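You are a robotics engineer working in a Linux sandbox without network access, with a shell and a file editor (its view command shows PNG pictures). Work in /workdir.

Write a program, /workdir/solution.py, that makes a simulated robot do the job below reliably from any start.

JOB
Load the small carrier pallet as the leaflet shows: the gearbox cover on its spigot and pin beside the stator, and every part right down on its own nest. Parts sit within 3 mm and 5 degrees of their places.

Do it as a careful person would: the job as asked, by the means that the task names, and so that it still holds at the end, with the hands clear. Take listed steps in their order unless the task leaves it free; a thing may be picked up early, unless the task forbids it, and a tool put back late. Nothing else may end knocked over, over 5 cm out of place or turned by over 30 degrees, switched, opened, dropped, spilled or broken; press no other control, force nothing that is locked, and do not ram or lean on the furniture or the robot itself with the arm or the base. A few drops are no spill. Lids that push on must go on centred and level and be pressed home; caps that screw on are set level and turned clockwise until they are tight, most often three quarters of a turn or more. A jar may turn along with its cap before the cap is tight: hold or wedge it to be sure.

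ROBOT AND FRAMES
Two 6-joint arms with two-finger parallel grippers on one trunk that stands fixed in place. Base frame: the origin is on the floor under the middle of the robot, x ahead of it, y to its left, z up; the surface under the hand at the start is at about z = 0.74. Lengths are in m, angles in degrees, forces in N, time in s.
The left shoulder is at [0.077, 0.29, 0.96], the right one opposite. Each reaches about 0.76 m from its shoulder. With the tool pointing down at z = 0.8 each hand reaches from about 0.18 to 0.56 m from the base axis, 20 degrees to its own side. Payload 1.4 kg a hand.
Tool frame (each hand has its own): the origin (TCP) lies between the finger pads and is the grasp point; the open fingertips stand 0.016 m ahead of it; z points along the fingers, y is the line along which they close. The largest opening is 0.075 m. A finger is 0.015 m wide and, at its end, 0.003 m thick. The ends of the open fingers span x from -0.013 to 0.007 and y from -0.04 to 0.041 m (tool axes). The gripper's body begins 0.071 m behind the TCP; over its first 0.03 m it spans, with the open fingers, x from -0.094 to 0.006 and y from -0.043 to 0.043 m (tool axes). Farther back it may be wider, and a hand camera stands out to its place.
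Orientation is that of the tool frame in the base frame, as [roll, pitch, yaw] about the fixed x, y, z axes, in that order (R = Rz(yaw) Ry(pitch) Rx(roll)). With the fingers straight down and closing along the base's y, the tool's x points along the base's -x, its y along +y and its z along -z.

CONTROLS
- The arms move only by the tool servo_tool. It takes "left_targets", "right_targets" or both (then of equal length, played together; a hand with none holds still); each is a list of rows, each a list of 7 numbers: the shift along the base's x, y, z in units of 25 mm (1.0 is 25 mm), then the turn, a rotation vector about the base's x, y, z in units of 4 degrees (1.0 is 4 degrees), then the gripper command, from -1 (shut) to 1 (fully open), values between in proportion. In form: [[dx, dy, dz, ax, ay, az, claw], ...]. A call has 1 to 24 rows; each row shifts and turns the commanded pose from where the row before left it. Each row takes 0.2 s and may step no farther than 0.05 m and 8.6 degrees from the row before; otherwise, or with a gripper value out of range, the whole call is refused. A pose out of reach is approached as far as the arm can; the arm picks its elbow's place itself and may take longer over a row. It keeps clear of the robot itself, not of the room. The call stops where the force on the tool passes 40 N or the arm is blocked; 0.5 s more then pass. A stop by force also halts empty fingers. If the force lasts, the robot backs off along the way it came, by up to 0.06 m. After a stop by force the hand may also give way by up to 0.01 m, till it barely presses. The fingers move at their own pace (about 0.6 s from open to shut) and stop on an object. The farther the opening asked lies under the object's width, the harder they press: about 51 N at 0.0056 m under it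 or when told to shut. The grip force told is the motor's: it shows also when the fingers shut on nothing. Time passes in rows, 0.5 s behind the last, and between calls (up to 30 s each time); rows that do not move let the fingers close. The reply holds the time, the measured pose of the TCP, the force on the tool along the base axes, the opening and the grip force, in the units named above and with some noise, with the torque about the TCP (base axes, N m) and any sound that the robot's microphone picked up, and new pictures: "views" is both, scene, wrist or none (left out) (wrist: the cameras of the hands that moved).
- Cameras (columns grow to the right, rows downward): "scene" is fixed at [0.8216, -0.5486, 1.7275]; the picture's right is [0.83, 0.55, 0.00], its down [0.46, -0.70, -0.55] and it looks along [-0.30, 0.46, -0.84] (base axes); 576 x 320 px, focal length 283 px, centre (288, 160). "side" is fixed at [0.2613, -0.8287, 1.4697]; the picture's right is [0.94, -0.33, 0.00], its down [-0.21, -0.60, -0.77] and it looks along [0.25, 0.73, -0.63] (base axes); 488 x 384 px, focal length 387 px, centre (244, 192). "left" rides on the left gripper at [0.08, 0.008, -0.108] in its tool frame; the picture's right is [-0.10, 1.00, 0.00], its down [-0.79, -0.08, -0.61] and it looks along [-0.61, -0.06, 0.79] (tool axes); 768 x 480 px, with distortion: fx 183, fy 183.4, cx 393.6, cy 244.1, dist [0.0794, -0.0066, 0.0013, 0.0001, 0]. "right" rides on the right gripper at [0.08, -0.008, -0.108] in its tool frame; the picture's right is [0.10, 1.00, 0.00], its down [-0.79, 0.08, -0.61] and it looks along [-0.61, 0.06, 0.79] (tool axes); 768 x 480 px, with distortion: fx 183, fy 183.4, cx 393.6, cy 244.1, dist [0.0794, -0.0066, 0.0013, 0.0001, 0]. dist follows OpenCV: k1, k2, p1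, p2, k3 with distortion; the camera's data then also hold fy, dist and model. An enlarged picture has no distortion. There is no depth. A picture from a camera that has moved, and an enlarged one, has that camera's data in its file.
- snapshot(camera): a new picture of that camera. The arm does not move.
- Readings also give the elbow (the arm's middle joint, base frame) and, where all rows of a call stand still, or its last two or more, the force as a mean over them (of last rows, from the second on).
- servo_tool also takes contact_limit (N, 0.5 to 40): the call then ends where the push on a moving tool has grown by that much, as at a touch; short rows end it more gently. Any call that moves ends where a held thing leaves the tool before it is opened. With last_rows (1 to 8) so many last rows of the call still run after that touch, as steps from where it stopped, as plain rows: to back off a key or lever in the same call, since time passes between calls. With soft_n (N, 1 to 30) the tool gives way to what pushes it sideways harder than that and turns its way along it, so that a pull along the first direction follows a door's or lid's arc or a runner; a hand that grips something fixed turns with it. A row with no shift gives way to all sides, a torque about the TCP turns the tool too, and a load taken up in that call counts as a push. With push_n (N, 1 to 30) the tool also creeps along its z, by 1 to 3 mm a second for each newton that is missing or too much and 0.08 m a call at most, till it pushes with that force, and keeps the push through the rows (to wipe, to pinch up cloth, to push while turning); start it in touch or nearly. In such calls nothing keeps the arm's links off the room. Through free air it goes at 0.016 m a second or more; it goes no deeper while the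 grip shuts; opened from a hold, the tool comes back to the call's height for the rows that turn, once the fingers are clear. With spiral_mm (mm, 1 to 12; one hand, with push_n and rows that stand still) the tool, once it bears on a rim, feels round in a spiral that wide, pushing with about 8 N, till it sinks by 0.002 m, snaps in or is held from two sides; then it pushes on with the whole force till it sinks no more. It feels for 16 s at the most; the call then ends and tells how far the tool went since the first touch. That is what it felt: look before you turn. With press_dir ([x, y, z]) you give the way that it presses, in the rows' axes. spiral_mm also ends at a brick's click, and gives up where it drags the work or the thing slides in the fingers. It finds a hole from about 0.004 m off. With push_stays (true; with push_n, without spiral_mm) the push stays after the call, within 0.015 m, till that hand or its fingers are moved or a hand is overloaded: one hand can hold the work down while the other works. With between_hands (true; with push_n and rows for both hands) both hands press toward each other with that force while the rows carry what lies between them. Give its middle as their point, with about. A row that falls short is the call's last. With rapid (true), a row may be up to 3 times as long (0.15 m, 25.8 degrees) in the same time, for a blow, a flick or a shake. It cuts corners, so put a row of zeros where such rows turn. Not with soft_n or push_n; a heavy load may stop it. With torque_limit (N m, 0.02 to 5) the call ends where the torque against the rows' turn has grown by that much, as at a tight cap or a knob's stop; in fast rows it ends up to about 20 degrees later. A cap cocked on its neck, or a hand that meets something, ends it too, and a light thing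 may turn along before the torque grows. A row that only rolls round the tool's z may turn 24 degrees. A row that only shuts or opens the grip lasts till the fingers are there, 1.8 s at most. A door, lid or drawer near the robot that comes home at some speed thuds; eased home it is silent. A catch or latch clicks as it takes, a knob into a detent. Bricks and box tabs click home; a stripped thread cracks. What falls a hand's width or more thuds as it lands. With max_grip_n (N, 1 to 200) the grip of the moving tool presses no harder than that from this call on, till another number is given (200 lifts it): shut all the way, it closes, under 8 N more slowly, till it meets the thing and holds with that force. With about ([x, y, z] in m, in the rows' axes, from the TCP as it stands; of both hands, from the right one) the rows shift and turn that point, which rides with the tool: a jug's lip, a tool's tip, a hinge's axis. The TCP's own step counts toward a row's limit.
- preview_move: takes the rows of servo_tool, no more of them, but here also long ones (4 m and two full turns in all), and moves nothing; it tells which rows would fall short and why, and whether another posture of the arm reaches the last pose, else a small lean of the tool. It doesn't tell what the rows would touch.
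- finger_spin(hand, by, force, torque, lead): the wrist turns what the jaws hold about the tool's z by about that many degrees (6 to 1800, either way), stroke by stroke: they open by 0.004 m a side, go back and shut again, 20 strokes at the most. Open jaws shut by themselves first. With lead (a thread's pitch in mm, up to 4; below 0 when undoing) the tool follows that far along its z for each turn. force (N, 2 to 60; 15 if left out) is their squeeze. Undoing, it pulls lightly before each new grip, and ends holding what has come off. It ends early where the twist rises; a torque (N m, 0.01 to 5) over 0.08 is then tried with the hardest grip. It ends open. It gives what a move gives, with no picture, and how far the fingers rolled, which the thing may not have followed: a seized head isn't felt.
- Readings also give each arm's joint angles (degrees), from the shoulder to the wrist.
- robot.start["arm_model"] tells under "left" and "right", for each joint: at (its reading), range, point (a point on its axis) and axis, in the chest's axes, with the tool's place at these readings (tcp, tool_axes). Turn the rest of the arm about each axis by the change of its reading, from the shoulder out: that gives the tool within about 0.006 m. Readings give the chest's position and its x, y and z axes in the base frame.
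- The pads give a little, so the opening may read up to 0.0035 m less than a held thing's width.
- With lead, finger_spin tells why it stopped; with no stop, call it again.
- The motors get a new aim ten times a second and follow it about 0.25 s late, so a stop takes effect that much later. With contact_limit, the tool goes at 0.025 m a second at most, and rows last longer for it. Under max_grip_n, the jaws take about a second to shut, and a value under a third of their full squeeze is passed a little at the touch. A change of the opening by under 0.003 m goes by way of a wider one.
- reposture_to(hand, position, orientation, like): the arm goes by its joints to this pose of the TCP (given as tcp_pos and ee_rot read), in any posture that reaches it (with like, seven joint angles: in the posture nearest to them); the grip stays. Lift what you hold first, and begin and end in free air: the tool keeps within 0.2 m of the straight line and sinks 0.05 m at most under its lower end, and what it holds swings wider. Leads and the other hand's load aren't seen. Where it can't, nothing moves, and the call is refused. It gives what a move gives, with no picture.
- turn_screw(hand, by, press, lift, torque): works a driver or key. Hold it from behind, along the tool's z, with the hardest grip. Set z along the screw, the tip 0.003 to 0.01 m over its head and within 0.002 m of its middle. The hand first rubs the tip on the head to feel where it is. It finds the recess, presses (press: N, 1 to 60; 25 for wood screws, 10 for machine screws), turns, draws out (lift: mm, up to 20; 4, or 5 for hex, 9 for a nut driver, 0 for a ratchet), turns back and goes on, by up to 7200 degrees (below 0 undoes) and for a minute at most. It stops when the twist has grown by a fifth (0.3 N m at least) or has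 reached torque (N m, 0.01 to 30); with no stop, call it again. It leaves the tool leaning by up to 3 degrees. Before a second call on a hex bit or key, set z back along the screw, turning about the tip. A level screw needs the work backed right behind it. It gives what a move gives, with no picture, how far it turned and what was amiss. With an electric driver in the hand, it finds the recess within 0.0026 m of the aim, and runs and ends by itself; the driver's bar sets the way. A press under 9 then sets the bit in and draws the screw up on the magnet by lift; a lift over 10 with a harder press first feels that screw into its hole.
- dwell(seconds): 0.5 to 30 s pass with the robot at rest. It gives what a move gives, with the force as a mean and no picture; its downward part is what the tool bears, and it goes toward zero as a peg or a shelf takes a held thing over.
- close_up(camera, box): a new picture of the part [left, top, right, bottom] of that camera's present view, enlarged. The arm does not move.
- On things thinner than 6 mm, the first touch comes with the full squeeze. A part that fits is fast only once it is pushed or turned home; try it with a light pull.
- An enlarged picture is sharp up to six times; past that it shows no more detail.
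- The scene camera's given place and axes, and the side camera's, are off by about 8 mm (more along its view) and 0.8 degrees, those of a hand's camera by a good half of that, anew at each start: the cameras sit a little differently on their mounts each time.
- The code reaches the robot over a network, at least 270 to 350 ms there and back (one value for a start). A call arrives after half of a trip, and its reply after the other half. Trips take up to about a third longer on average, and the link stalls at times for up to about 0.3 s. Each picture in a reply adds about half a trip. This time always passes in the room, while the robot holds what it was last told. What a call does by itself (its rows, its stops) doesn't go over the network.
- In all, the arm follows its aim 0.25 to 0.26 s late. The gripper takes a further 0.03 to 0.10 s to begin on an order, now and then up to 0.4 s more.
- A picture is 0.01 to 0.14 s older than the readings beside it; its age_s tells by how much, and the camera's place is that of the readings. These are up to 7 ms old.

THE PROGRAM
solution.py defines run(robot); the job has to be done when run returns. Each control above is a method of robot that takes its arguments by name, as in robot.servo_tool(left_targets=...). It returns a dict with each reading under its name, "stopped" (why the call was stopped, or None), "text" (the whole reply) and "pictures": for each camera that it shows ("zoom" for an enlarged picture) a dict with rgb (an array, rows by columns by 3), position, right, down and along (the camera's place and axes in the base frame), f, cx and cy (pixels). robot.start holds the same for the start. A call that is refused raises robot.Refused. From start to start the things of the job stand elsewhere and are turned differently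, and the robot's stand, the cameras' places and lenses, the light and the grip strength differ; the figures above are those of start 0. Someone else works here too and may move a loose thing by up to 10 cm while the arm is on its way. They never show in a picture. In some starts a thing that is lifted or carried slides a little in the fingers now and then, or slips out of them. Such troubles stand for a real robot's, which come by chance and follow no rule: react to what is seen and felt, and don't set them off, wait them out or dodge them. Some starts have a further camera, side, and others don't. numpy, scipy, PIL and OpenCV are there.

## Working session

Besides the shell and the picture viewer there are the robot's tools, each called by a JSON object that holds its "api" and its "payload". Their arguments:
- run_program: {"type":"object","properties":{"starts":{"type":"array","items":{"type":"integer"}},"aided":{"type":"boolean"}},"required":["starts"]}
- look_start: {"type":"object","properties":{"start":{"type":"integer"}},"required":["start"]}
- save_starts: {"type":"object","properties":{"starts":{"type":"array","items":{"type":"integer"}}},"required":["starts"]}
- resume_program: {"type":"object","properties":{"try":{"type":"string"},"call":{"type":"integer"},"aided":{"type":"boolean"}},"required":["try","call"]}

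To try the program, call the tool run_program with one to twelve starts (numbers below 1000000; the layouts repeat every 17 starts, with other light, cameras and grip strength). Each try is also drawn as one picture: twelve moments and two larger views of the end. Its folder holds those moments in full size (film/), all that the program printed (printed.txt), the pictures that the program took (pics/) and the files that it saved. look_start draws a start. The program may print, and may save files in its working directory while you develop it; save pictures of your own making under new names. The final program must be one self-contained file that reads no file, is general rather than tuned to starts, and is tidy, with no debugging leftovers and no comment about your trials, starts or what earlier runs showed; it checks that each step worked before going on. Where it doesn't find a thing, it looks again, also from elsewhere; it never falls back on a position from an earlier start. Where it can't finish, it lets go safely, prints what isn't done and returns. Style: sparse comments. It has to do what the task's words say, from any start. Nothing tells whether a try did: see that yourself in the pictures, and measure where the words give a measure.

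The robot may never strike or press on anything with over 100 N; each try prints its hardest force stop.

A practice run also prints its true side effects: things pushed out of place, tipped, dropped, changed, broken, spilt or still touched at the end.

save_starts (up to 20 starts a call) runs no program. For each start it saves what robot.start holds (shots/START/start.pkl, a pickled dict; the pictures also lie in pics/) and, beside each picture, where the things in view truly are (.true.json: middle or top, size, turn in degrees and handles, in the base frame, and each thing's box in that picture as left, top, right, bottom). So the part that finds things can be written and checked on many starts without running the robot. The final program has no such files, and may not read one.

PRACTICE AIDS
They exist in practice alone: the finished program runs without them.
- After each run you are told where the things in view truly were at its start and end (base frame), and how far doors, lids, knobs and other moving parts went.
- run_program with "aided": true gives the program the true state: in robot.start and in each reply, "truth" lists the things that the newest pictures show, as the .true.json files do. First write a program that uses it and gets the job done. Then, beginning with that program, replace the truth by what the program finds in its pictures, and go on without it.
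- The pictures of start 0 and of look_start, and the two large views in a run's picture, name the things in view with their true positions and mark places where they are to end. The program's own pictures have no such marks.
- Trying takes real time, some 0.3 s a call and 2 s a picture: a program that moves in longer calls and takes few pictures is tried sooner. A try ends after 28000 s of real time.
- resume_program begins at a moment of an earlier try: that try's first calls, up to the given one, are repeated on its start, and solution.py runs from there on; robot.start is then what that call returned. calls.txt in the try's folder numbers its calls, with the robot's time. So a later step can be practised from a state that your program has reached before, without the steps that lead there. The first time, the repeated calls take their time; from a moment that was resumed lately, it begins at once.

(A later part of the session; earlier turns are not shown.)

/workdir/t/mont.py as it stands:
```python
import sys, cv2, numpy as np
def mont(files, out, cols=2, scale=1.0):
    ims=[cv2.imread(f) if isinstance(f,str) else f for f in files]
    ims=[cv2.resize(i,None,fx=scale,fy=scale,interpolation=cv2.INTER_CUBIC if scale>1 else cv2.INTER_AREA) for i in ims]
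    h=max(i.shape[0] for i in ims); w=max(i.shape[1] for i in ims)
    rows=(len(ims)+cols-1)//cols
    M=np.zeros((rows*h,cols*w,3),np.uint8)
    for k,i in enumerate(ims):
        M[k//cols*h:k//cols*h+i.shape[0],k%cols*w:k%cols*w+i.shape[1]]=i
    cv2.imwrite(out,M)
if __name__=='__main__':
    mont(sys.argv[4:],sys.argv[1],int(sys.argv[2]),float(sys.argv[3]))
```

```bash
cd /workdir; python3 -c "
import numpy,scipy,cv2;print(numpy.__version__,scipy.__version__,cv2.__version__)
import importlib
for m in ['matplotlib','torch','numba','sklearn','mujoco']:
    print(m, importlib.util.find_spec(m) is not None)"
mkdir -p src; cat > t/kin0.py <<'E'
import numpy as np
from scipy.spatial.transform import Rotation as Rot
def rx(a): return Rot.from_rotvec([a,0,0]).as_matrix()
def ry(a): return Rot.from_rotvec([0,a,0]).as_matrix()
def rz(a): return Rot.from_rotvec([0,0,a]).as_matrix()
def pose(R=np.eye(3),p=(0,0,0)):
    T=np.eye(4);T[:3,:3]=R;T[:3,3]=p;return T
G=np.array([0.06,0.3,0.96,0.02,0.264,0.245,0.06,0.074,0.166,0.044,0,0,0,0,0])
def q_of(side,j):
    j=np.radians(j); s=-1 if side=='left' else 1
    return np.array([s*j[0],j[1],j[3],j[4],s*(j[5]-np.pi/2),s*j[6]])
def fk(side,q,G=G):
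    s=1 if side=='left' else -1
    T=pose(rz(q[0]),[G[0],s*G[1],G[2]])@pose(ry(q[1]),[G[3],0,0])@pose(ry(q[2]),[0,0,G[4]])@pose(ry(q[3]),[-G[6],0,G[5]])@pose(rx(q[4]),[0,0,G[7]])@pose(rz(q[5]),[G[11],0,0])@pose(Rot.from_rotvec(G[12:15]).as_matrix(),[G[9],G[10],G[8]])
    return T
def read(r,side): return pose(Rot.from_euler('xyz',r[side+'_ee_rot'],degrees=True).as_matrix(),r[side+'_tcp_pos'])
if __name__=='__main__':
    import pickle,glob
    from scipy.optimize import least_squares
    S=[pickle.load(open(f,'rb')) for f in glob.glob('/workdir/shots/*/start.pkl')]
    for s in S: s['pictures']={k:{a:b for a,b in v.items() if a!='rgb'} for k,v in s['pictures'].items()}
    def res(G):
        o=[]
        for st in S:
            for side in('left','right'):
                T=read(st,side);F=fk(side,q_of(side,st[side+'_joint angles']),G)
                o.append(np.r_[(T-F)[:3,3]*1000,np.degrees(Rot.from_matrix(T[:3,:3]@F[:3,:3].T).as_rotvec())])
        return np.array(o)
    np.set_printoptions(precision=4,suppress=True,linewidth=160)
    r=res(G);print(r[0::2].mean(0),r[1::2].mean(0),r.std(0))
    print(np.array([s['chest position'] for s in S]).std(0),np.array([s['chest position'] for s in S]).mean(0),np.array([s['chest axes'] for s in S]).std(0))
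    for side in('left','right'):
        C=[]
        for st in S:
            p=st['pictures'][side];C.append(np.linalg.inv(read(st,side))@pose(np.c_[p['right'],p['down'],p['along']],p['position']))
        print(np.mean(C,0),np.std(C,0).max())
E
python3 t/kin0.py
```

```text
2.3.5 1.16.1 4.12.0
matplotlib False
torch False
numba False
sklearn False
mujoco True
[-0.0879  0.0723 -0.3483  0.013   0.0099  0.0099] [ 0.0339  0.0354 -0.2757 -0.0011  0.0171  0.0075] [0.2501 0.209  0.2038 0.0472 0.0536 0.0478]
[0.0001 0.0001 0.0001] [-0.   -0.    0.96] [[0.     0.0002 0.    ]
 [0.0002 0.     0.    ]
 [0.     0.     0.    ]]
[[-0.0975 -0.7871 -0.6091  0.0798]
 [ 0.9953 -0.077  -0.0599  0.0077]
 [ 0.0002 -0.6121  0.7908 -0.1089]
 [ 0.      0.      0.      1.    ]] 0.001225413041249811
[[ 0.0975 -0.787  -0.6092  0.0799]
 [ 0.9952  0.0771  0.0597 -0.0078]
 [-0.     -0.6121  0.7908 -0.1069]
 [ 0.      0.      0.      1.    ]] 0.0013266866775353936
```

```bash
cd /workdir; cat > solution.py <<'E'
import pickle, numpy as np
from scipy.spatial.transform import Rotation as Rot
np.set_printoptions(precision=4,suppress=True,linewidth=160)
def run(robot):
    def show(tag,r):
        print(tag,r['clock'],r['right_tcp_pos'],r['right_ee_rot'],r['right_force'],r['right_joint angles'],r['right_width'],r['stopped'])
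    show('start',robot.start)
    def mv(rows,tag,**k):
        r=robot.servo_tool(right_targets=rows,**k); show(tag,r); return r
    r=mv([[0,0,0,0,0,0,1]],'zero'); print(r['text'])
    mv([[0,0,0,0,0,0,1]],'zero')
    mv([[1,1,-0.3,0,0,0,1]]*6,'150,150,-45')
    for i in range(3): mv([[0,0,0,0,0,0,1]],'zero')
    for ax in range(3):
        for sgn in (1,-1):
            for i in range(7):
                row=[0,0,0,0,0,0,1]; row[ax]=sgn*0.04*2
                mv([row],'ax%d %+d'%(ax,sgn*2))
    for sgn in (1,-1):
        for i in range(5):
            mv([[0,0,0,0,sgn*0.25,0,1]],'pitch %+d'%sgn)
    print(robot.preview_move(right_targets=[[12,0,0,0,0,0,1]])['text'])
    r=robot.close_up(camera='right',box=[314,190,474,290]); print(r['text'],r.keys(),{k:v for k,v in r['pictures']['zoom'].items() if k!='rgb'})
    r=robot.close_up(camera='right',box=[230,160,550,360]); print(r['text'],{k:v for k,v in r['pictures']['zoom'].items() if k!='rgb'})
    r=robot.close_up(camera='right',box=[600,300,760,400]); print(r['text'],{k:v for k,v in r['pictures']['zoom'].items() if k!='rgb'})
    r=robot.snapshot(camera='right'); print(r['text'],r.keys(),{k:v for k,v in r['pictures']['right'].items() if k!='rgb'})
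    mv([[0,0,0,0,0,0,-1]],'shut')
    r=robot.close_up(camera='right',box=[230,160,550,360])
    p=np.array(r['pictures']['zoom']['position'])+[0.06,0,-0.03]
    for cam in('side','scene'):
        c=robot.start['pictures'][cam]; d=p-c['position']; u=c['cx']+c['f']*(d@c['right'])/(d@c['along']); v=c['cy']+c['f']*(d@c['down'])/(d@c['along']); h=0.13*c['f']/(d@c['along'])
        robot.close_up(camera=cam,box=[int(u-h),int(v-h),int(u+h),int(v+h)])
E
python3 - <<'E'
import cv2,numpy as np
ims=[cv2.imread(f'/workdir/shots/{s}/pics/000_right.png')[190:350,220:560] for s in range(1,10)]
cv2.imwrite('/workdir/t/a.png',np.vstack([np.hstack(ims[i:i+3]) for i in (0,3,6)]))
E
```

```text
(no output)
```

{"api": "run_program", "payload": {"starts": [0]}}

```text
start 0: the program ran to its end; ended at 70 s after 67 calls; force stops 0; side effects: none; picture: runs/004_start0/film.png
truly, at the start (base frame, m): small gearbox cover middle [0.705, 0.401, 0.763], turned -121.0 degrees; small wound stator middle [0.763, -0.279, 0.762], turned -50.0 degrees; small end shield middle [0.516, 0.432, 0.756], turned 89.0 degrees; small drive gear middle [0.354, -0.143, 0.753], turned 139.0 degrees; pinion shaft middle [0.469, -0.273, 0.77], turned -132.0 degrees; finished rotor middle [0.376, -0.295, 0.782], turned 0.0 degrees; wide sealed bearing middle [0.392, -0.439, 0.747], turned -6.0 degrees; narrow sealed bearing middle [0.468, -0.395, 0.745], turned -79.0 degrees; small carrier pallet middle [0.57, 0.05, 0.766], turned -90.0 degrees
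truly, at the end (base frame, m): small gearbox cover middle [0.705, 0.401, 0.763], turned -121.0 degrees; small wound stator middle [0.763, -0.279, 0.762], turned -50.0 degrees; small end shield middle [0.516, 0.432, 0.756], turned 89.0 degrees; small drive gear middle [0.354, -0.143, 0.753], turned 139.0 degrees; pinion shaft middle [0.469, -0.273, 0.77], turned -132.0 degrees; finished rotor middle [0.376, -0.295, 0.782], turned 0.0 degrees; wide sealed bearing middle [0.392, -0.439, 0.747], turned -6.0 degrees; narrow sealed bearing middle [0.468, -0.395, 0.745], turned -79.0 degrees; small carrier pallet middle [0.57, 0.05, 0.766], turned -90.0 degrees
96, -0.2938, 0.9181] [179.8, -3.5, 178.8] [-11.3, 0.5, -2.3] [0.6, 33.9, 0.0, 75.3, 74.3, 89.7, 1.8] 0.0749 None
pitch +1 58.5 [0.4212, -0.2938, 0.9188] [179.8, -4.5, 178.8] [-9.4, 0.5, -2.2] [0.6, 35.3, 0.0, 73.2, 76.0, 89.7, 1.8] 0.0749 None
pitch -1 59.5 [0.4208, -0.2938, 0.9188] [179.8, -4.5, 178.8] [0.9, -0.5, 0.9] [0.6, 35.2, 0.0, 73.3, 75.9, 89.7, 1.8] 0.0749 None
pitch -1 60.6 [0.4206, -0.2938, 0.9165] [179.8, -4.4, 178.8] [6.7, 0.1, 1.8] [0.6, 35.1, 0.0, 74.0, 75.4, 89.7, 1.8] 0.0749 None
pitch -1 61.7 [0.4203, -0.294, 0.9131] [179.8, -4.3, 178.8] [7.1, 0.1, 2.7] [0.6, 35.0, 0.0, 74.8, 74.5, 89.7, 1.8] 0.0749 None
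pitch -1 62.8 [0.4191, -0.294, 0.9084] [179.8, -4.0, 178.8] [10.0, 1.2, 0.9] [0.6, 34.6, 0.0, 76.6, 72.9, 89.7, 1.8] 0.0749 None
pitch -1 63.9 [0.4199, -0.2938, 0.9087] [179.8, -3.1, 178.8] [10.9, 0.1, 1.4] [0.6, 33.7, 0.0, 77.6, 71.8, 89.7, 1.8] 0.0749 None
right hand would fall short: row 1 (row 1: joint 4 at its end (1 is at the shoulder); short by 0.222 m and 0.0 degrees; no clear posture reaches the last pose from here)
4.84 times; it has an f, cx and cy of its own dict_keys(['stopped', 'text', '4.84 times; it has an f, cx and cy of its own', 'pictures']) {'position': array([ 0.3459, -0.3006,  1.0198]), 'right': array([-0.0747,  0.9972,  0.009 ]), 'down': array([0.8188, 0.0563, 0.5713]), 'along': array([ 0.5691,  0.05  , -0.8208]), 'f': 885.9, 'cx': 382.1, 'cy': 259.6, 'age_s': 0.103}
2.46 times; it has an f, cx and cy of its own {'position': array([ 0.3459, -0.3006,  1.0198]), 'right': array([-0.0747,  0.9972,  0.009 ]), 'down': array([0.8188, 0.0562, 0.5713]), 'along': array([ 0.5691,  0.05  , -0.8207]), 'f': 450.9, 'cx': 391.7, 'cy': 203.7, 'age_s': 0.085}
5.18 times; it has an f, cx and cy of its own {'position': array([ 0.3458, -0.3007,  1.0198]), 'right': array([-0.0747,  0.9972,  0.009 ]), 'down': array([0.8188, 0.0562, 0.5713]), 'along': array([ 0.5691,  0.05  , -0.8208]), 'f': 948.2, 'cx': -902.2, 'cy': -242.4, 'age_s': 0.104}
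taken dict_keys(['stopped', 'text', 'taken', 'pictures']) {'position': array([ 0.3458, -0.3007,  1.0198]), 'right': array([-0.0747,  0.9972,  0.009 ]), 'down': array([0.8188, 0.0562, 0.5713]), 'along': array([ 0.5691,  0.05  , -0.8208]), 'f': 183.0, 'cx': 393.6, 'cy': 244.1, 'fy': 183.4, 'dist': array([ 0.0794, -0.0066,  0.0013,  0.0001,  0.    ]), 'model': 'radial', 'age_s': 0.09}
shut 68.0 [0.4203, -0.294, 0.9087] [179.8, -2.7, 178.8] [7.6, 0.2, 0.5] [0.6, 33.4, 0.0, 78.0, 71.3, 89.7, 1.8] 0.0 None
```

```bash
cd /workdir; d=$(ls -d runs/*|tail -1); cat $d/printed.txt; python3 t/mont.py t/b.png 2 0.9 $d/pics/*zoom.png
```

```text
start 0.0 [0.2715, -0.4461, 0.961] [179.9, -0.8, 179.2] [0.0, -0.2, -0.4] [-29.8, 5.7, 0.0, 103.1, 72.0, 90.3, -28.9] 0.0749 None
zero 0.9 [0.2713, -0.4462, 0.961] [179.9, -0.8, 179.2] [0.0, 0.7, 0.5] [-29.8, 5.7, 0.0, 103.1, 72.0, 90.3, -28.9] 0.0749 None
clock: 0.9
left_tcp_pos: [0.3093, 0.1198, 1.0051]
left_ee_rot: [-178.5, 0.0, 179.0]
left_force: [-0.7, -0.3, -0.2]
left_mean force: [0.2, 0.33, 0.05]
left_moment: [0.0, -0.01, -0.02]
left_width: 0.0749
left_grip_force: 0.0
left_joint angles: [31.0, 15.6, 0.0, 81.1, 82.5, 88.7, 30.1]
left_elbow: [0.138, 0.253, 1.214]
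right_tcp_pos: [0.2713, -0.4462, 0.961]
right_ee_rot: [179.9, -0.8, 179.2]
right_force: [0.0, 0.7, 0.5]
right_mean force: [0.41, -0.04, -0.07]
right_moment: [-0.02, -0.01, 0.0]
right_width: 0.0749
right_grip_force: 0.0
right_joint angles: [-29.8, 5.7, 0.0, 103.1, 72.0, 90.3, -28.9]
right_elbow: [0.0998, -0.3231, 1.223]
right joints allow a turn about the tool's z of: [160.0, -90.0]
chest position: [-0.0001, 0.0001, 0.9601]
chest axes: [[1.0, 0.0, 0.0], [0.0, 1.0, 0.0], [0.0, 0.0, 1.0]]
zero 2.0 [0.2713, -0.4462, 0.961] [179.9, -0.8, 179.2] [-0.4, -0.3, 0.1] [-29.8, 5.7, 0.0, 103.1, 72.0, 90.3, -28.9] 0.0749 None
150,150,-45 4.0 [0.4162, -0.2983, 0.9173] [179.6, -0.9, -179.4] [-8.5, -0.7, -2.3] [0.1, 30.4, 0.0, 80.3, 70.2, 89.6, -0.5] 0.0749 None
zero 5.2 [0.4166, -0.2972, 0.9177] [179.7, -0.9, 179.8] [-8.7, -0.1, -1.9] [0.2, 30.5, 0.0, 80.2, 70.2, 89.6, 0.4] 0.0749 None
zero 6.3 [0.4167, -0.2972, 0.9177] [179.7, -0.8, 179.8] [-9.1, -0.4, -1.7] [0.2, 30.5, 0.0, 80.2, 70.2, 89.6, 0.4] 0.0749 None
zero 7.4 [0.4168, -0.2972, 0.9178] [179.7, -0.8, 179.8] [-8.9, -0.8, -2.0] [0.2, 30.5, 0.0, 80.2, 70.2, 89.6, 0.4] 0.0749 None
ax0 +2 8.6 [0.4199, -0.2972, 0.9187] [179.7, -0.4, 179.8] [-9.5, -0.2, -2.3] [0.2, 30.7, 0.0, 79.4, 70.2, 89.6, 0.4] 0.0749 None
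ax0 +2 9.7 [0.4233, -0.2974, 0.9187] [179.7, -0.2, 179.8] [-10.1, -0.3, -3.2] [0.2, 31.3, 0.0, 78.6, 70.3, 89.6, 0.4] 0.0749 None
ax0 +2 10.8 [0.4261, -0.2971, 0.9196] [179.6, 0.2, 179.8] [-9.7, -1.1, -2.1] [0.2, 31.6, 0.0, 77.8, 70.4, 89.6, 0.4] 0.0749 None
ax0 +2 12.0 [0.4282, -0.2972, 0.9187] [179.6, 0.2, 179.8] [-9.1, -0.7, -2.4] [0.2, 32.1, 0.0, 77.2, 70.5, 89.6, 0.5] 0.0749 None
ax0 +2 13.0 [0.4302, -0.2969, 0.9196] [179.6, 0.2, 179.8] [-10.0, 0.0, -3.3] [0.2, 32.6, 0.0, 76.3, 70.9, 89.7, 0.5] 0.0749 None
ax0 +2 14.1 [0.4323, -0.2971, 0.9185] [179.6, 0.1, 179.8] [-10.6, -0.8, -2.7] [0.3, 33.2, 0.0, 75.6, 71.1, 89.7, 0.5] 0.0749 None
ax0 +2 15.2 [0.4351, -0.297, 0.9197] [179.7, 0.3, 179.8] [-10.3, -0.7, -2.8] [0.2, 33.6, 0.0, 74.7, 71.4, 89.7, 0.5] 0.0749 None
ax0 -2 16.2 [0.4351, -0.297, 0.9195] [179.7, 0.3, 179.8] [-6.4, -0.3, -1.8] [0.2, 33.6, 0.0, 74.7, 71.4, 89.7, 0.5] 0.0749 None
ax0 -2 17.3 [0.4351, -0.2971, 0.9194] [179.7, 0.4, 179.8] [-1.3, 0.0, 0.6] [0.2, 33.5, 0.0, 74.8, 71.3, 89.7, 0.5] 0.0749 None
ax0 -2 18.4 [0.435, -0.2971, 0.9194] [179.7, 0.4, 179.8] [2.8, -0.2, 0.6] [0.2, 33.5, 0.0, 74.9, 71.2, 89.7, 0.5] 0.0749 None
ax0 -2 19.4 [0.4325, -0.2967, 0.9173] [179.7, 0.0, 179.8] [5.2, 0.2, 1.5] [0.3, 33.4, 0.0, 75.4, 71.2, 89.7, 0.5] 0.0749 None
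ax0 -2 20.5 [0.4281, -0.2968, 0.9144] [179.7, -0.9, 179.8] [6.5, -0.5, 2.1] [0.3, 33.4, 0.0, 76.4, 71.1, 89.7, 0.5] 0.0749 None
ax0 -2 21.6 [0.4245, -0.2971, 0.9115] [179.7, -1.7, 179.8] [7.7, -0.2, 1.9] [0.3, 33.3, 0.0, 77.3, 71.1, 89.7, 0.5] 0.0749 None
ax0 -2 22.6 [0.4224, -0.2968, 0.9102] [179.7, -2.1, 179.8] [8.8, 0.4, 1.5] [0.3, 33.3, 0.0, 77.7, 71.0, 89.7, 0.5] 0.0749 None
ax1 +2 23.7 [0.4208, -0.2965, 0.9092] [179.7, -2.4, 179.7] [9.1, -0.9, 1.3] [0.3, 33.3, 0.0, 78.1, 71.0, 89.7, 0.6] 0.0749 None
ax1 +2 24.8 [0.4209, -0.2954, 0.9092] [179.7, -2.4, 179.6] [8.9, -0.9, 1.6] [0.5, 33.2, 0.0, 78.1, 71.0, 89.6, 0.9] 0.0749 None
ax1 +2 25.9 [0.4209, -0.2928, 0.9093] [179.7, -2.4, 179.6] [9.3, -0.7, 1.5] [0.8, 33.2, 0.0, 78.1, 71.0, 89.6, 1.2] 0.0749 None
ax1 +2 26.9 [0.4207, -0.2913, 0.9092] [179.7, -2.4, 179.6] [7.6, -0.8, 0.8] [1.1, 33.2, 0.0, 78.2, 71.0, 89.6, 1.5] 0.0749 None
ax1 +2 28.1 [0.4205, -0.2894, 0.9094] [179.7, -2.4, 179.6] [8.8, -0.7, 1.3] [1.3, 33.2, 0.0, 78.2, 71.0, 89.6, 1.7] 0.0749 None
ax1 +2 29.1 [0.4204, -0.2879, 0.9092] [179.7, -2.4, 179.5] [7.8, -1.0, 0.5] [1.5, 33.2, 0.0, 78.2, 71.0, 89.6, 2.0] 0.0749 None
ax1 +2 30.3 [0.4202, -0.2852, 0.9095] [179.7, -2.4, 179.6] [8.4, -0.8, 0.7] [1.9, 33.2, 0.0, 78.2, 71.0, 89.6, 2.3] 0.0749 None
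ax1 -2 31.3 [0.4202, -0.2853, 0.9095] [179.7, -2.4, 179.5] [6.2, -0.2, 0.4] [1.9, 33.2, 0.0, 78.2, 71.0, 89.6, 2.4] 0.0749 None
ax1 -2 32.4 [0.4203, -0.286, 0.9094] [179.7, -2.4, 179.4] [8.5, 0.9, 1.3] [1.7, 33.1, 0.0, 78.2, 71.0, 89.6, 2.4] 0.0749 None
ax1 -2 33.5 [0.4202, -0.2869, 0.9095] [179.7, -2.4, 179.3] [6.9, -0.1, 0.1] [1.6, 33.1, 0.0, 78.2, 71.0, 89.6, 2.3] 0.0749 None
ax1 -2 34.5 [0.4201, -0.2871, 0.9095] [179.7, -2.4, 179.3] [8.9, 1.6, 0.8] [1.6, 33.1, 0.0, 78.3, 71.0, 89.6, 2.3] 0.0749 None
ax1 -2 35.7 [0.4202, -0.2886, 0.9094] [179.7, -2.4, 179.0] [8.2, 1.2, 0.4] [1.3, 33.1, 0.0, 78.3, 71.0, 89.7, 2.3] 0.0749 None
ax1 -2 36.8 [0.4198, -0.2903, 0.9093] [179.8, -2.4, 178.8] [7.5, 1.2, 1.3] [1.1, 33.1, 0.0, 78.3, 71.0, 89.7, 2.3] 0.0749 None
ax1 -2 37.9 [0.4201, -0.2928, 0.9096] [179.7, -2.4, 178.8] [7.4, 0.8, -0.2] [0.7, 33.1, 0.0, 78.3, 71.0, 89.7, 2.0] 0.0749 None
ax2 +2 38.9 [0.42, -0.2929, 0.9096] [179.7, -2.4, 178.8] [5.7, 1.3, 0.2] [0.7, 33.1, 0.0, 78.3, 71.0, 89.7, 1.9] 0.0749 None
ax2 +2 40.1 [0.4199, -0.293, 0.9098] [179.7, -2.4, 178.8] [6.5, 1.7, -1.1] [0.7, 33.0, 0.0, 78.3, 71.0, 89.7, 1.9] 0.0749 None
ax2 +2 41.1 [0.4197, -0.2931, 0.9099] [179.7, -2.5, 178.8] [5.6, 0.5, -1.2] [0.7, 33.0, 0.0, 78.3, 71.1, 89.7, 1.9] 0.0749 None
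ax2 +2 42.2 [0.4196, -0.2932, 0.9101] [179.8, -2.5, 178.8] [1.1, -0.1, -3.3] [0.7, 33.0, 0.0, 78.3, 71.2, 89.7, 1.9] 0.0749 None
ax2 +2 43.4 [0.4186, -0.2933, 0.9106] [179.8, -2.8, 178.8] [0.5, 0.9, -3.2] [0.7, 33.0, 0.0, 78.2, 71.5, 89.7, 1.9] 0.0749 None
ax2 +2 44.5 [0.4183, -0.2935, 0.9118] [179.8, -2.9, 178.8] [-0.9, 0.4, -3.8] [0.7, 33.0, 0.0, 77.9, 71.9, 89.7, 1.9] 0.0749 None
ax2 +2 45.5 [0.4185, -0.2932, 0.9143] [179.8, -2.9, 178.8] [-1.0, 0.6, -3.9] [0.7, 33.0, 0.0, 77.4, 72.4, 89.7, 1.9] 0.0749 None
ax2 -2 46.6 [0.4187, -0.2933, 0.9145] [179.8, -2.8, 178.8] [2.5, 0.4, -2.4] [0.7, 33.0, 0.0, 77.4, 72.4, 89.7, 1.9] 0.0749 None
ax2 -2 47.7 [0.419, -0.2933, 0.9145] [179.8, -2.7, 178.8] [4.3, 0.8, -1.8] [0.7, 32.9, 0.0, 77.4, 72.3, 89.7, 1.9] 0.0749 None
ax2 -2 48.8 [0.419, -0.2936, 0.9144] [179.8, -2.7, 178.8] [4.5, 0.3, -0.3] [0.7, 32.9, 0.0, 77.5, 72.3, 89.7, 1.9] 0.0749 None
ax2 -2 49.9 [0.4191, -0.2936, 0.9144] [179.8, -2.6, 178.8] [7.0, 1.3, -0.1] [0.7, 32.9, 0.0, 77.5, 72.2, 89.7, 1.9] 0.0749 None
ax2 -2 51.0 [0.4191, -0.2936, 0.9144] [179.8, -2.6, 178.8] [5.5, 1.3, 0.9] [0.6, 32.9, 0.0, 77.5, 72.2, 89.7, 1.9] 0.0749 None
ax2 -2 52.0 [0.4203, -0.2937, 0.9141] [179.7, -2.3, 178.8] [9.1, 1.2, 2.1] [0.6, 32.9, 0.0, 77.6, 71.8, 89.7, 1.9] 0.0749 None
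ax2 -2 53.1 [0.4206, -0.2937, 0.9121] [179.7, -2.1, 178.8] [8.5, 0.1, 1.5] [0.6, 32.9, 0.0, 78.0, 71.2, 89.7, 1.9] 0.0749 None
pitch +1 54.2 [0.4209, -0.2936, 0.9122] [179.8, -2.1, 178.8] [1.3, 1.0, -1.0] [0.7, 32.9, 0.0, 77.9, 71.3, 89.7, 1.9] 0.0749 None
pitch +1 55.3 [0.4195, -0.2937, 0.9124] [179.8, -2.5, 178.8] [-5.6, -0.2, -1.9] [0.6, 33.0, 0.0, 77.8, 71.7, 89.7, 1.9] 0.0749 None
pitch +1 56.4 [0.4209, -0.2937, 0.9188] [179.8, -2.4, 178.8] [-10.4, 0.5, -3.5] [0.6, 33.1, 0.0, 76.1, 73.2, 89.7, 1.9] 0.0749 None
pitch +1 57.4 [0.4196, -0.2938, 0.9181] [179.8, -3.5, 178.8] [-11.3, 0.5, -2.3] [0.6, 33.9, 0.0, 75.3, 74.3, 89.7, 1.8] 0.0749 None
pitch +1 58.5 [0.4212, -0.2938, 0.9188] [179.8, -4.5, 178.8] [-9.4, 0.5, -2.2] [0.6, 35.3, 0.0, 73.2, 76.0, 89.7, 1.8] 0.0749 None
pitch -1 59.5 [0.4208, -0.2938, 0.9188] [179.8, -4.5, 178.8] [0.9, -0.5, 0.9] [0.6, 35.2, 0.0, 73.3, 75.9, 89.7, 1.8] 0.0749 None
pitch -1 60.6 [0.4206, -0.2938, 0.9165] [179.8, -4.4, 178.8] [6.7, 0.1, 1.8] [0.6, 35.1, 0.0, 74.0, 75.4, 89.7, 1.8] 0.0749 None
pitch -1 61.7 [0.4203, -0.294, 0.9131] [179.8, -4.3, 178.8] [7.1, 0.1, 2.7] [0.6, 35.0, 0.0, 74.8, 74.5, 89.7, 1.8] 0.0749 None
pitch -1 62.8 [0.4191, -0.294, 0.9084] [179.8, -4.0, 178.8] [10.0, 1.2, 0.9] [0.6, 34.6, 0.0, 76.6, 72.9, 89.7, 1.8] 0.0749 None
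pitch -1 63.9 [0.4199, -0.2938, 0.9087] [179.8, -3.1, 178.8] [10.9, 0.1, 1.4] [0.6, 33.7, 0.0, 77.6, 71.8, 89.7, 1.8] 0.0749 None
right hand would fall short: row 1 (row 1: joint 4 at its end (1 is at the shoulder); short by 0.222 m and 0.0 degrees; no clear posture reaches the last pose from here)
4.84 times; it has an f, cx and cy of its own dict_keys(['stopped', 'text', '4.84 times; it has an f, cx and cy of its own', 'pictures']) {'position': array([ 0.3459, -0.3006,  1.0198]), 'right': array([-0.0747,  0.9972,  0.009 ]), 'down': array([0.8188, 0.0563, 0.5713]), 'along': array([ 0.5691,  0.05  , -0.8208]), 'f': 885.9, 'cx': 382.1, 'cy': 259.6, 'age_s': 0.103}
2.46 times; it has an f, cx and cy of its own {'position': array([ 0.3459, -0.3006,  1.0198]), 'right': array([-0.0747,  0.9972,  0.009 ]), 'down': array([0.8188, 0.0562, 0.5713]), 'along': array([ 0.5691,  0.05  , -0.8207]), 'f': 450.9, 'cx': 391.7, 'cy': 203.7, 'age_s': 0.085}
5.18 times; it has an f, cx and cy of its own {'position': array([ 0.3458, -0.3007,  1.0198]), 'right': array([-0.0747,  0.9972,  0.009 ]), 'down': array([0.8188, 0.0562, 0.5713]), 'along': array([ 0.5691,  0.05  , -0.8208]), 'f': 948.2, 'cx': -902.2, 'cy': -242.4, 'age_s': 0.104}
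taken dict_keys(['stopped', 'text', 'taken', 'pictures']) {'position': array([ 0.3458, -0.3007,  1.0198]), 'right': array([-0.0747,  0.9972,  0.009 ]), 'down': array([0.8188, 0.0562, 0.5713]), 'along': array([ 0.5691,  0.05  , -0.8208]), 'f': 183.0, 'cx': 393.6, 'cy': 244.1, 'fy': 183.4, 'dist': array([ 0.0794, -0.0066,  0.0013,  0.0001,  0.    ]), 'model': 'radial', 'age_s': 0.09}
shut 68.0 [0.4203, -0.294, 0.9087] [179.8, -2.7, 178.8] [7.6, 0.2, 0.5] [0.6, 33.4, 0.0, 78.0, 71.3, 89.7, 1.8] 0.0 None
```

View /workdir/t/a.png

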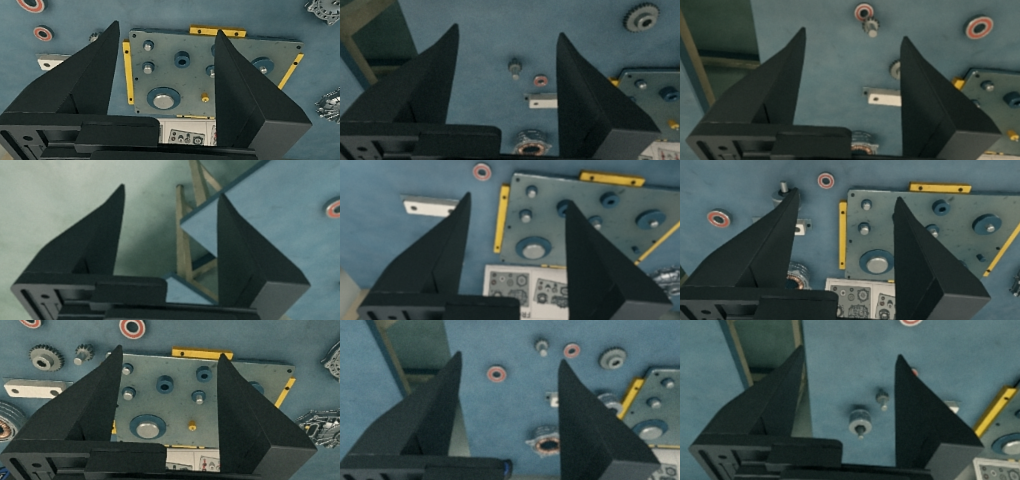

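View /workdir/t/b.png

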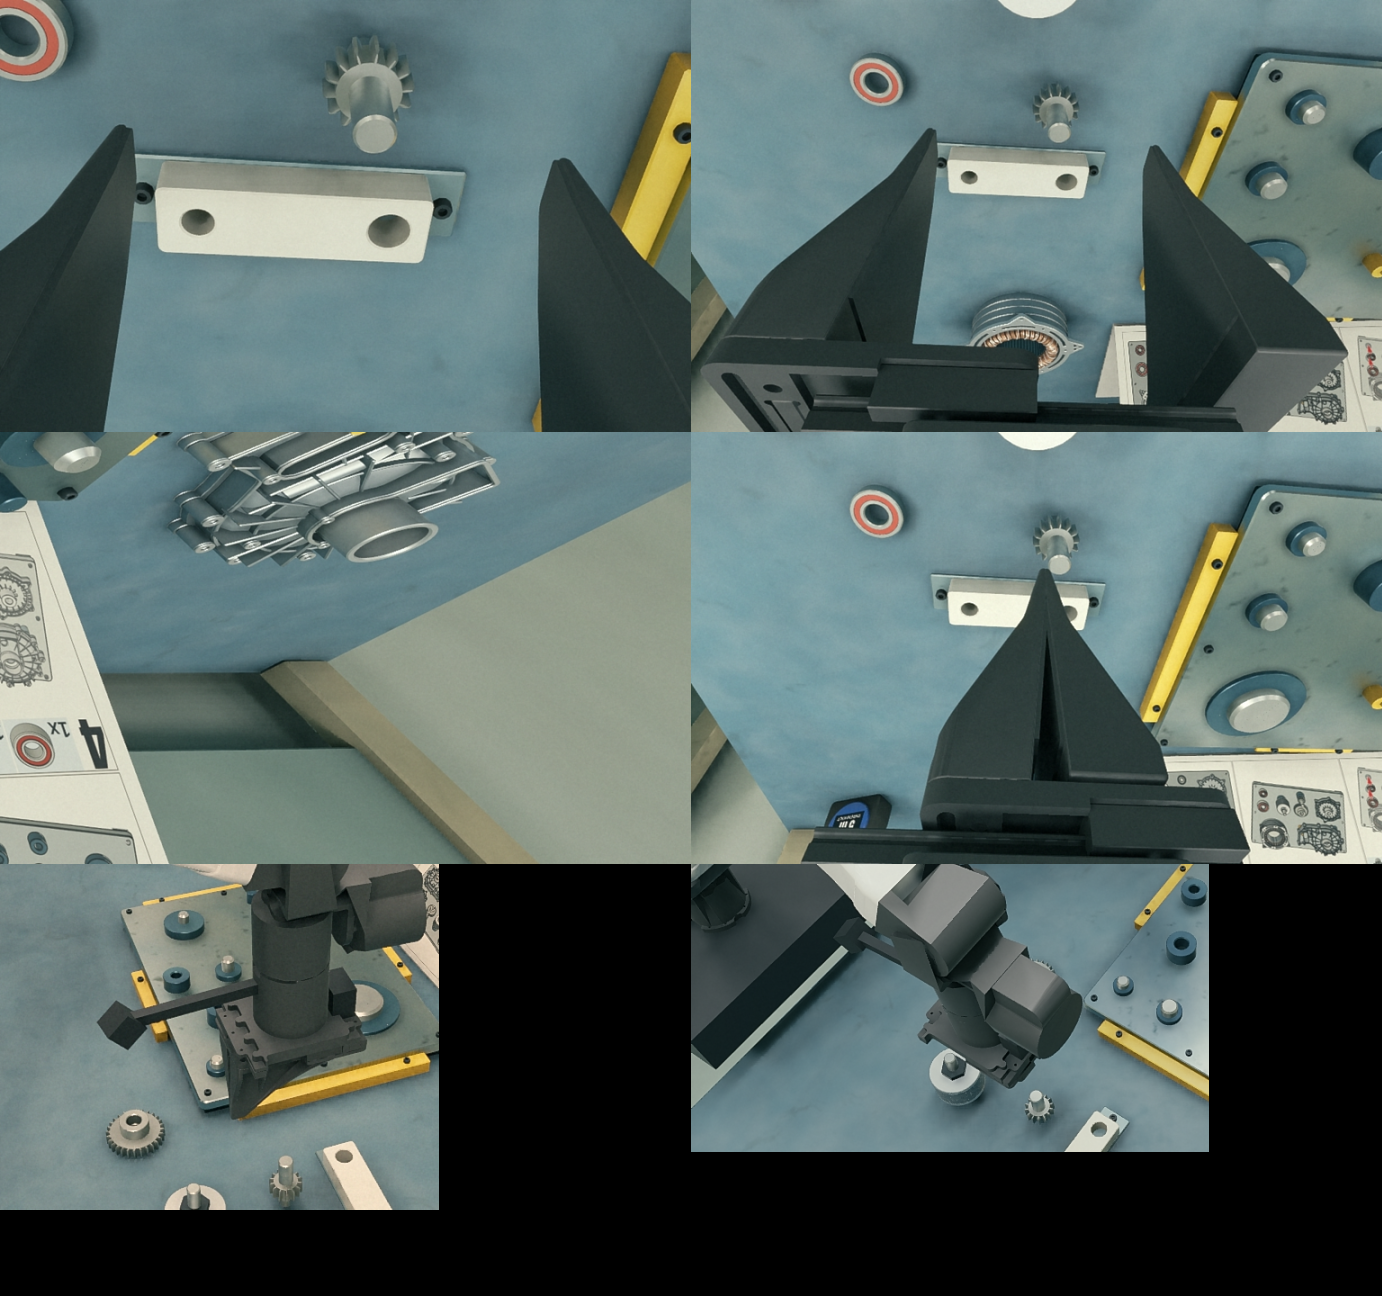

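```bash
cd /workdir; cat > src/a_geom.py <<'E'
import cv2
import numpy as np
from scipy.spatial.transform import Rotation

MM = 0.001
DEG = np.pi / 180
TABLE = 0.74
UP = np.array([0.0, 0.0, 1.0])


# ---------------------------------------------------------------- geometry

def rot(vector):
    return cv2.Rodrigues(np.asarray(vector, float))[0]


def rotvec(R):
    return Rotation.from_matrix(R).as_rotvec()


def rx(a):
    return rot([a, 0, 0])


def ry(a):
    return rot([0, a, 0])


def rz(a):
    return rot([0, 0, a])


def pose(R=np.eye(3), p=(0, 0, 0)):
    T = np.eye(4)
    T[:3, :3], T[:3, 3] = R, p
    return T


def inv(T):
    return pose(T[:3, :3].T, -T[:3, :3].T @ T[:3, 3])


def apply(T, points):
    return np.asarray(points) @ T[:3, :3].T + T[:3, 3]


def shifted(T, shift):
    return pose(T[:3, :3], T[:3, 3] + shift)


def nudged(T, step):
    return pose(rot(step[3:6]) @ T[:3, :3], T[:3, 3] + step[:3])


def difference(A, B):
    """The step (shift, turn) that takes pose B to pose A."""
    return np.r_[A[:3, 3] - B[:3, 3], rotvec(A[:3, :3] @ B[:3, :3].T)]


def norm(v):
    return np.linalg.norm(v, axis=-1)


def unit(v):
    return v / (norm(v)[..., None] + 1e-12)


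def wrap(a, period=2 * np.pi):
    return (a + period / 2) % period - period / 2


def yaw_of(T):
    return np.arctan2(T[1, 0] - T[0, 1], T[0, 0] + T[1, 1])


def tilt_of(T):
    return np.arccos(np.clip(T[2, 2], -1, 1))


# -------------------------------------------------------------- kinematics

SHOULDER_OUT, UPPER_ARM, FOREARM, ELBOW_BEND = 0.02, 0.264, np.hypot(0.245, 0.06), np.arctan2(0.06, 0.245)
WRIST, FLANGE_TO_TCP = 0.074, np.array([0.044, 0, 0.1663])
Q_MIN = np.array([-148, -88, 14, -88, -88, -118]) * DEG
Q_MAX = np.array([148, 118, 175, 88, 88, 118]) * DEG


def shoulder(side):
    return np.array([0.06, 0.3 if side == "left" else -0.3, 0.96])


def frames(side, q):
    """The six joint frames and the tool frame."""
    steps = [(rz(q[0]), shoulder(side)), (ry(q[1]), [SHOULDER_OUT, 0, 0]), (ry(q[2]), [0, 0, UPPER_ARM]),
             (ry(q[3]), [-0.06, 0, 0.245]), (rx(q[4]), [0, 0, WRIST]), (rz(q[5]), [0, 0, 0]),
             (np.eye(3), FLANGE_TO_TCP)]
    chain = [np.eye(4)]
    for step in steps:
        chain.append(chain[-1] @ pose(*step))
    return chain[1:]


def forward(side, q):
    return frames(side, q)[-1]


def jacobian(side, q):
    chain = frames(side, q)
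    axes = np.array([F[:3, k] for F, k in zip(chain, (2, 1, 1, 1, 0, 2))])
    arms = chain[-1][:3, 3] - np.array([F[:3, 3] for F in chain[:6]])
    return np.vstack([np.cross(axes, arms).T, axes.T])


def inverse(side, T):
    """Joint angles of a tool pose; out of reach, the elbow comes out under its limit."""
    w = T[:3, 3] - T[:3, :3] @ FLANGE_TO_TCP - shoulder(side)
    q0 = np.arctan2(w[1], w[0])
    R = rz(-q0) @ T[:3, :3]
    pitch = np.arctan2(R[0, 2], R[2, 2]) % (2 * np.pi)
    q4, q5 = -np.arcsin(np.clip(R[1, 2], -1, 1)), np.arctan2(R[1, 0], R[1, 1])
    out = np.hypot(w[0], w[1]) - SHOULDER_OUT - WRIST * np.sin(pitch)
    up = w[2] - WRIST * np.cos(pitch)
    c = (out ** 2 + up ** 2 - UPPER_ARM ** 2 - FOREARM ** 2) / (2 * UPPER_ARM * FOREARM)
    bend = np.arccos(np.clip(c, -1, 1))
    q1 = np.arctan2(out, up) - np.arctan2(FOREARM * np.sin(bend), UPPER_ARM + FOREARM * np.cos(bend))
    q2 = bend + ELBOW_BEND
    return np.array([q0, q1, q2 - max(c - 1, 0), pitch - q1 - q2, q4, q5])


def tool_axes(heading, tilt=0.0):
    """Fingers closing level, pointing down but for a tilt toward the heading."""
    return rz(heading) @ ry(np.pi - tilt)
E
cat > t/rec.py <<'E'

import pickle as _pk
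class Rec:
    def __init__(s, robot):
        s.r = robot; s.log = []; s.start = robot.start; s.Refused = robot.Refused; s.note = None
        s.add('start', {}, robot.start)
    def add(s, name, k, r):
        d = {a: b for a, b in r.items() if a != 'pictures'}
        d['pictures'] = {c: dict({a: b for a, b in p.items() if a != 'rgb'}, jpg=cv2.imencode('.jpg', np.ascontiguousarray(p['rgb'][..., ::-1]), [1, 97, cv2.IMWRITE_JPEG_SAMPLING_FACTOR, cv2.IMWRITE_JPEG_SAMPLING_FACTOR_444])[1].tobytes()) for c, p in r.get('pictures', {}).items()}
        s.log.append((name, k, d, s.note))
    def __getattr__(s, name):
        def f(**k):
            r = getattr(s.r, name)(**k); s.add(name, k, r); return r
        return f
    def save(s):
        _pk.dump(s.log, open('log.pkl', 'wb'))
_run = run
def run(robot):
    np.set_printoptions(precision=4, suppress=True, linewidth=170)
    rec = Rec(robot)
    import io, contextlib
    buf = io.StringIO()
    try:
        with contextlib.redirect_stdout(buf):
            _run(rec)
    finally:
        rec.save()
        open('out.txt', 'w').write(buf.getvalue())
        print(buf.getvalue()[-200:])
E
cat > t/e1.py <<'E'

def read(r,side): return pose(Rotation.from_euler('xyz',r[side+'_ee_rot'],degrees=True).as_matrix(),r[side+'_tcp_pos'])
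class A:
    def __init__(s,robot,side):
        s.robot=robot;s.side=side;s.cmd=read(robot.start,side);s.g=1;s.r=robot.start
        p=robot.start['pictures'][side]
        s.mount=inv(s.cmd)@pose(np.c_[p['right'],p['down'],p['along']],p['position'])
    def go(s,T,hold=0,v=0.03,**k):
        d=difference(T,s.cmd);n=int(max(norm(d[:3])/v,norm(d[3:])/(7*DEG)))+1
        rows=[list(np.r_[d[:3]/n/0.025,d[3:]/n/(4*DEG),s.g])]*n+[[0,0,0,0,0,0,s.g]]*hold
        s.robot.note=(s.side,T)
        while rows:
            s.r=s.robot.servo_tool(**{s.side+'_targets':rows[:24]},**k);rows=rows[24:]
            if s.r['stopped']: print('STOP',s.r['stopped'])
        s.cmd=T
        return s.r
    def relax(s):
        s.go(read(s.r,s.side))
    def zoom(s,pts,zmin=1.0):
        C=read(s.r,s.side)@s.mount;P=apply(inv(C),pts);xy=P[:,:2]/np.maximum(P[:,2:],0.01);r2=np.minimum((xy**2).sum(1,keepdims=True),5)
        uv=xy*(1+0.0794*r2-0.0066*r2*r2)*183+[393.6,244.1]
        lo=np.clip(uv.min(0),0,[700,420]);hi=np.clip(uv.max(0),lo+20,[768,480])
        return s.robot.close_up(camera=s.side,box=[int(lo[0]),int(lo[1]),int(hi[0]),int(hi[1])])
def cube(c,h): return np.array(c)+np.array([[a,b,d] for a in(-1,1) for b in(-1,1) for d in(-1,1)])*h
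def fixed(robot,cam,pts):
    c=robot.start['pictures'][cam];d=pts-c['position'];u=c['cx']+c['f']*(d@c['right'])/(d@c['along']);v=c['cy']+c['f']*(d@c['down'])/(d@c['along']);H,W=c['rgb'].shape[:2]
    b=[int(max(u.min(),0)),int(max(v.min(),0)),int(min(u.max(),W)),int(min(v.max(),H))]
    if b[2]-b[0]>8 and b[3]-b[1]>8: return robot.close_up(camera=cam,box=b)
E
cat > t/e1b.py <<'E'
def run(robot):
    rng=np.random.default_rng(1)
    th={t['name']:t for t in robot.start['truth']}
    pc=np.array(th['small carrier pallet']['centre'])
    arms=[A(robot,s) for s in('right','left')]
    def park(a):
        az=(50 if a.side=='left' else -50)*DEG
        a.go(pose(tool_axes(az,10*DEG),shoulder(a.side)+[0.28*np.cos(az),0.28*np.sin(az),0]))
    for a in arms: park(a)
    for cam in('scene','side'): fixed(robot,cam,cube(pc,[0.15,0.2,0.02]))
    for a in arms:
        n=0
        while n<20:
            p=np.r_[pc[:2]+rng.uniform([-0.27,-0.25],[0.02,0.25]),rng.uniform(0.87,0.98)]
            az=np.arctan2(*(p-shoulder(a.side))[1::-1]);h=az+rng.uniform(-70,70)*DEG;t=rng.uniform(-10,40)*DEG
            T=pose(tool_axes(h,t),p);q=inverse(a.side,T)
            C=T@a.mount;P=apply(inv(C),pc)
            if (q<Q_MIN+8*DEG).any() or (q>Q_MAX-8*DEG).any() or P[1]/P[2]>0.15 or abs(P[0]/P[2])>1.1 or P[2]<0.1: continue
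            n+=1
            a.g=1 if abs(P[0]/P[2])<0.3 else -1
            a.go(T,hold=2);a.relax();a.zoom(cube(pc,[0.13,0.17,0.01]))
            if n%7==0:
                for k in range(14):
                    q=inverse(a.side,read(a.r,a.side))
                    a.go(forward(a.side,q+rng.uniform(-2,2,6)*DEG))
        a.go(shifted(a.cmd,[-0.05,0,0.03]))
        park(a)
E
cat src/a_geom.py t/e1.py t/e1b.py t/rec.py > solution.py; python3 - <<'E'
exec(open('/workdir/src/a_geom.py').read())
q=np.array([.3,.5,1,.7,-.4,1.2]);print(inverse('left',forward('left',q)))
E
```

```text
[ 0.3  0.5  1.   0.7 -0.4  1.2]
```

{"api": "run_program", "payload": {"starts": [0,5,11], "aided": true}}

```text
start 0: the program ran to its end; ended at 278 s after 185 calls; force stops 0; side effects: none; picture: runs/005_start0/film.png
truly, at the start (base frame, m): small gearbox cover middle [0.705, 0.401, 0.763], turned -121.0 degrees; small wound stator middle [0.763, -0.279, 0.762], turned -50.0 degrees; small end shield middle [0.516, 0.432, 0.756], turned 89.0 degrees; small drive gear middle [0.354, -0.143, 0.753], turned 139.0 degrees; pinion shaft middle [0.469, -0.273, 0.77], turned -132.0 degrees; finished rotor middle [0.376, -0.295, 0.782], turned 0.0 degrees; wide sealed bearing middle [0.392, -0.439, 0.747], turned -6.0 degrees; narrow sealed bearing middle [0.468, -0.395, 0.745], turned -79.0 degrees; small carrier pallet middle [0.57, 0.05, 0.766], turned -90.0 degrees
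truly, at the end (base frame, m): small gearbox cover middle [0.705, 0.401, 0.763], turned -121.0 degrees; small wound stator middle [0.763, -0.279, 0.762], turned -50.0 degrees; small end shield middle [0.516, 0.432, 0.756], turned 89.0 degrees; small drive gear middle [0.354, -0.143, 0.753], turned 139.0 degrees; pinion shaft middle [0.469, -0.273, 0.77], turned -132.0 degrees; finished rotor middle [0.376, -0.295, 0.782], turned 0.0 degrees; wide sealed bearing middle [0.392, -0.439, 0.747], turned -6.0 degrees; narrow sealed bearing middle [0.468, -0.395, 0.745], turned -79.0 degrees

start 5: the program ran to its end; ended at 260 s after 184 calls; force stops 0; side effects: none; picture: runs/005_start5/film.png
truly, at the start (base frame, m): small gearbox cover middle [0.771, 0.369, 0.763], turned 20.0 degrees; small wound stator middle [0.708, -0.357, 0.762], turned 38.0 degrees; small end shield middle [0.494, 0.352, 0.756], turned 36.0 degrees; small drive gear middle [0.3, -0.2, 0.753], turned 152.0 degrees; pinion shaft middle [0.296, -0.368, 0.77], turned -163.0 degrees; finished rotor middle [0.334, -0.064, 0.782], turned -144.0 degrees; wide sealed bearing middle [0.403, -0.518, 0.747], turned -77.0 degrees; narrow sealed bearing middle [0.438, -0.246, 0.745], turned 101.0 degrees; small carrier pallet middle [0.57, 0.0, 0.766], turned -90.0 degrees
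truly, at the end (base frame, m): small gearbox cover middle [0.771, 0.369, 0.763], turned 20.0 degrees; small wound stator middle [0.708, -0.357, 0.762], turned 38.0 degrees; small end shield middle [0.494, 0.352, 0.756], turned 36.0 degrees; small drive gear middle [0.3, -0.2, 0.753], turned 152.0 degrees; pinion shaft middle [0.296, -0.368, 0.77], turned -163.0 degrees; finished rotor middle [0.334, -0.064, 0.782], turned -144.0 degrees; wide sealed bearing middle [0.403, -0.518, 0.747], turned -77.0 degrees; narrow sealed bearing middle [0.438, -0.246, 0.745], turned 101.0 degrees

start 11: the program ran to its end; ended at 262 s after 184 calls; force stops 0; side effects: none; picture: runs/005_start11/film.png
truly, at the start (base frame, m): small gearbox cover middle [0.623, 0.415, 0.763], turned -105.0 degrees; small wound stator middle [0.662, -0.33, 0.762], turned -93.0 degrees; small end shield middle [0.348, 0.305, 0.756], turned -140.0 degrees; small drive gear middle [0.323, -0.286, 0.753], turned -86.0 degrees; pinion shaft middle [0.389, -0.409, 0.77], turned 176.0 degrees; finished rotor middle [0.366, -0.162, 0.782], turned -56.0 degrees; wide sealed bearing middle [0.417, -0.285, 0.747], turned -39.0 degrees; narrow sealed bearing middle [0.435, -0.482, 0.745], turned 128.0 degrees; small carrier pallet middle [0.57, 0.0, 0.766], turned -90.0 degrees
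truly, at the end (base frame, m): small gearbox cover middle [0.623, 0.415, 0.763], turned -105.0 degrees; small wound stator middle [0.662, -0.33, 0.762], turned -93.0 degrees; small end shield middle [0.348, 0.305, 0.756], turned -140.0 degrees; small drive gear middle [0.323, -0.286, 0.753], turned -86.0 degrees; pinion shaft middle [0.389, -0.409, 0.77], turned 176.0 degrees; finished rotor middle [0.366, -0.162, 0.782], turned -56.0 degrees; wide sealed bearing middle [0.417, -0.285, 0.747], turned -39.0 degrees; narrow sealed bearing middle [0.435, -0.482, 0.745], turned 128.0 degrees
```

```bash
cd /workdir; ls runs; ls runs/*start5
```

```text
002_start0
004_start0
005_start0
005_start11
005_start5
calls.txt
film
film.png
log.pkl
out.txt
pics
printed.txt
solution.py
```

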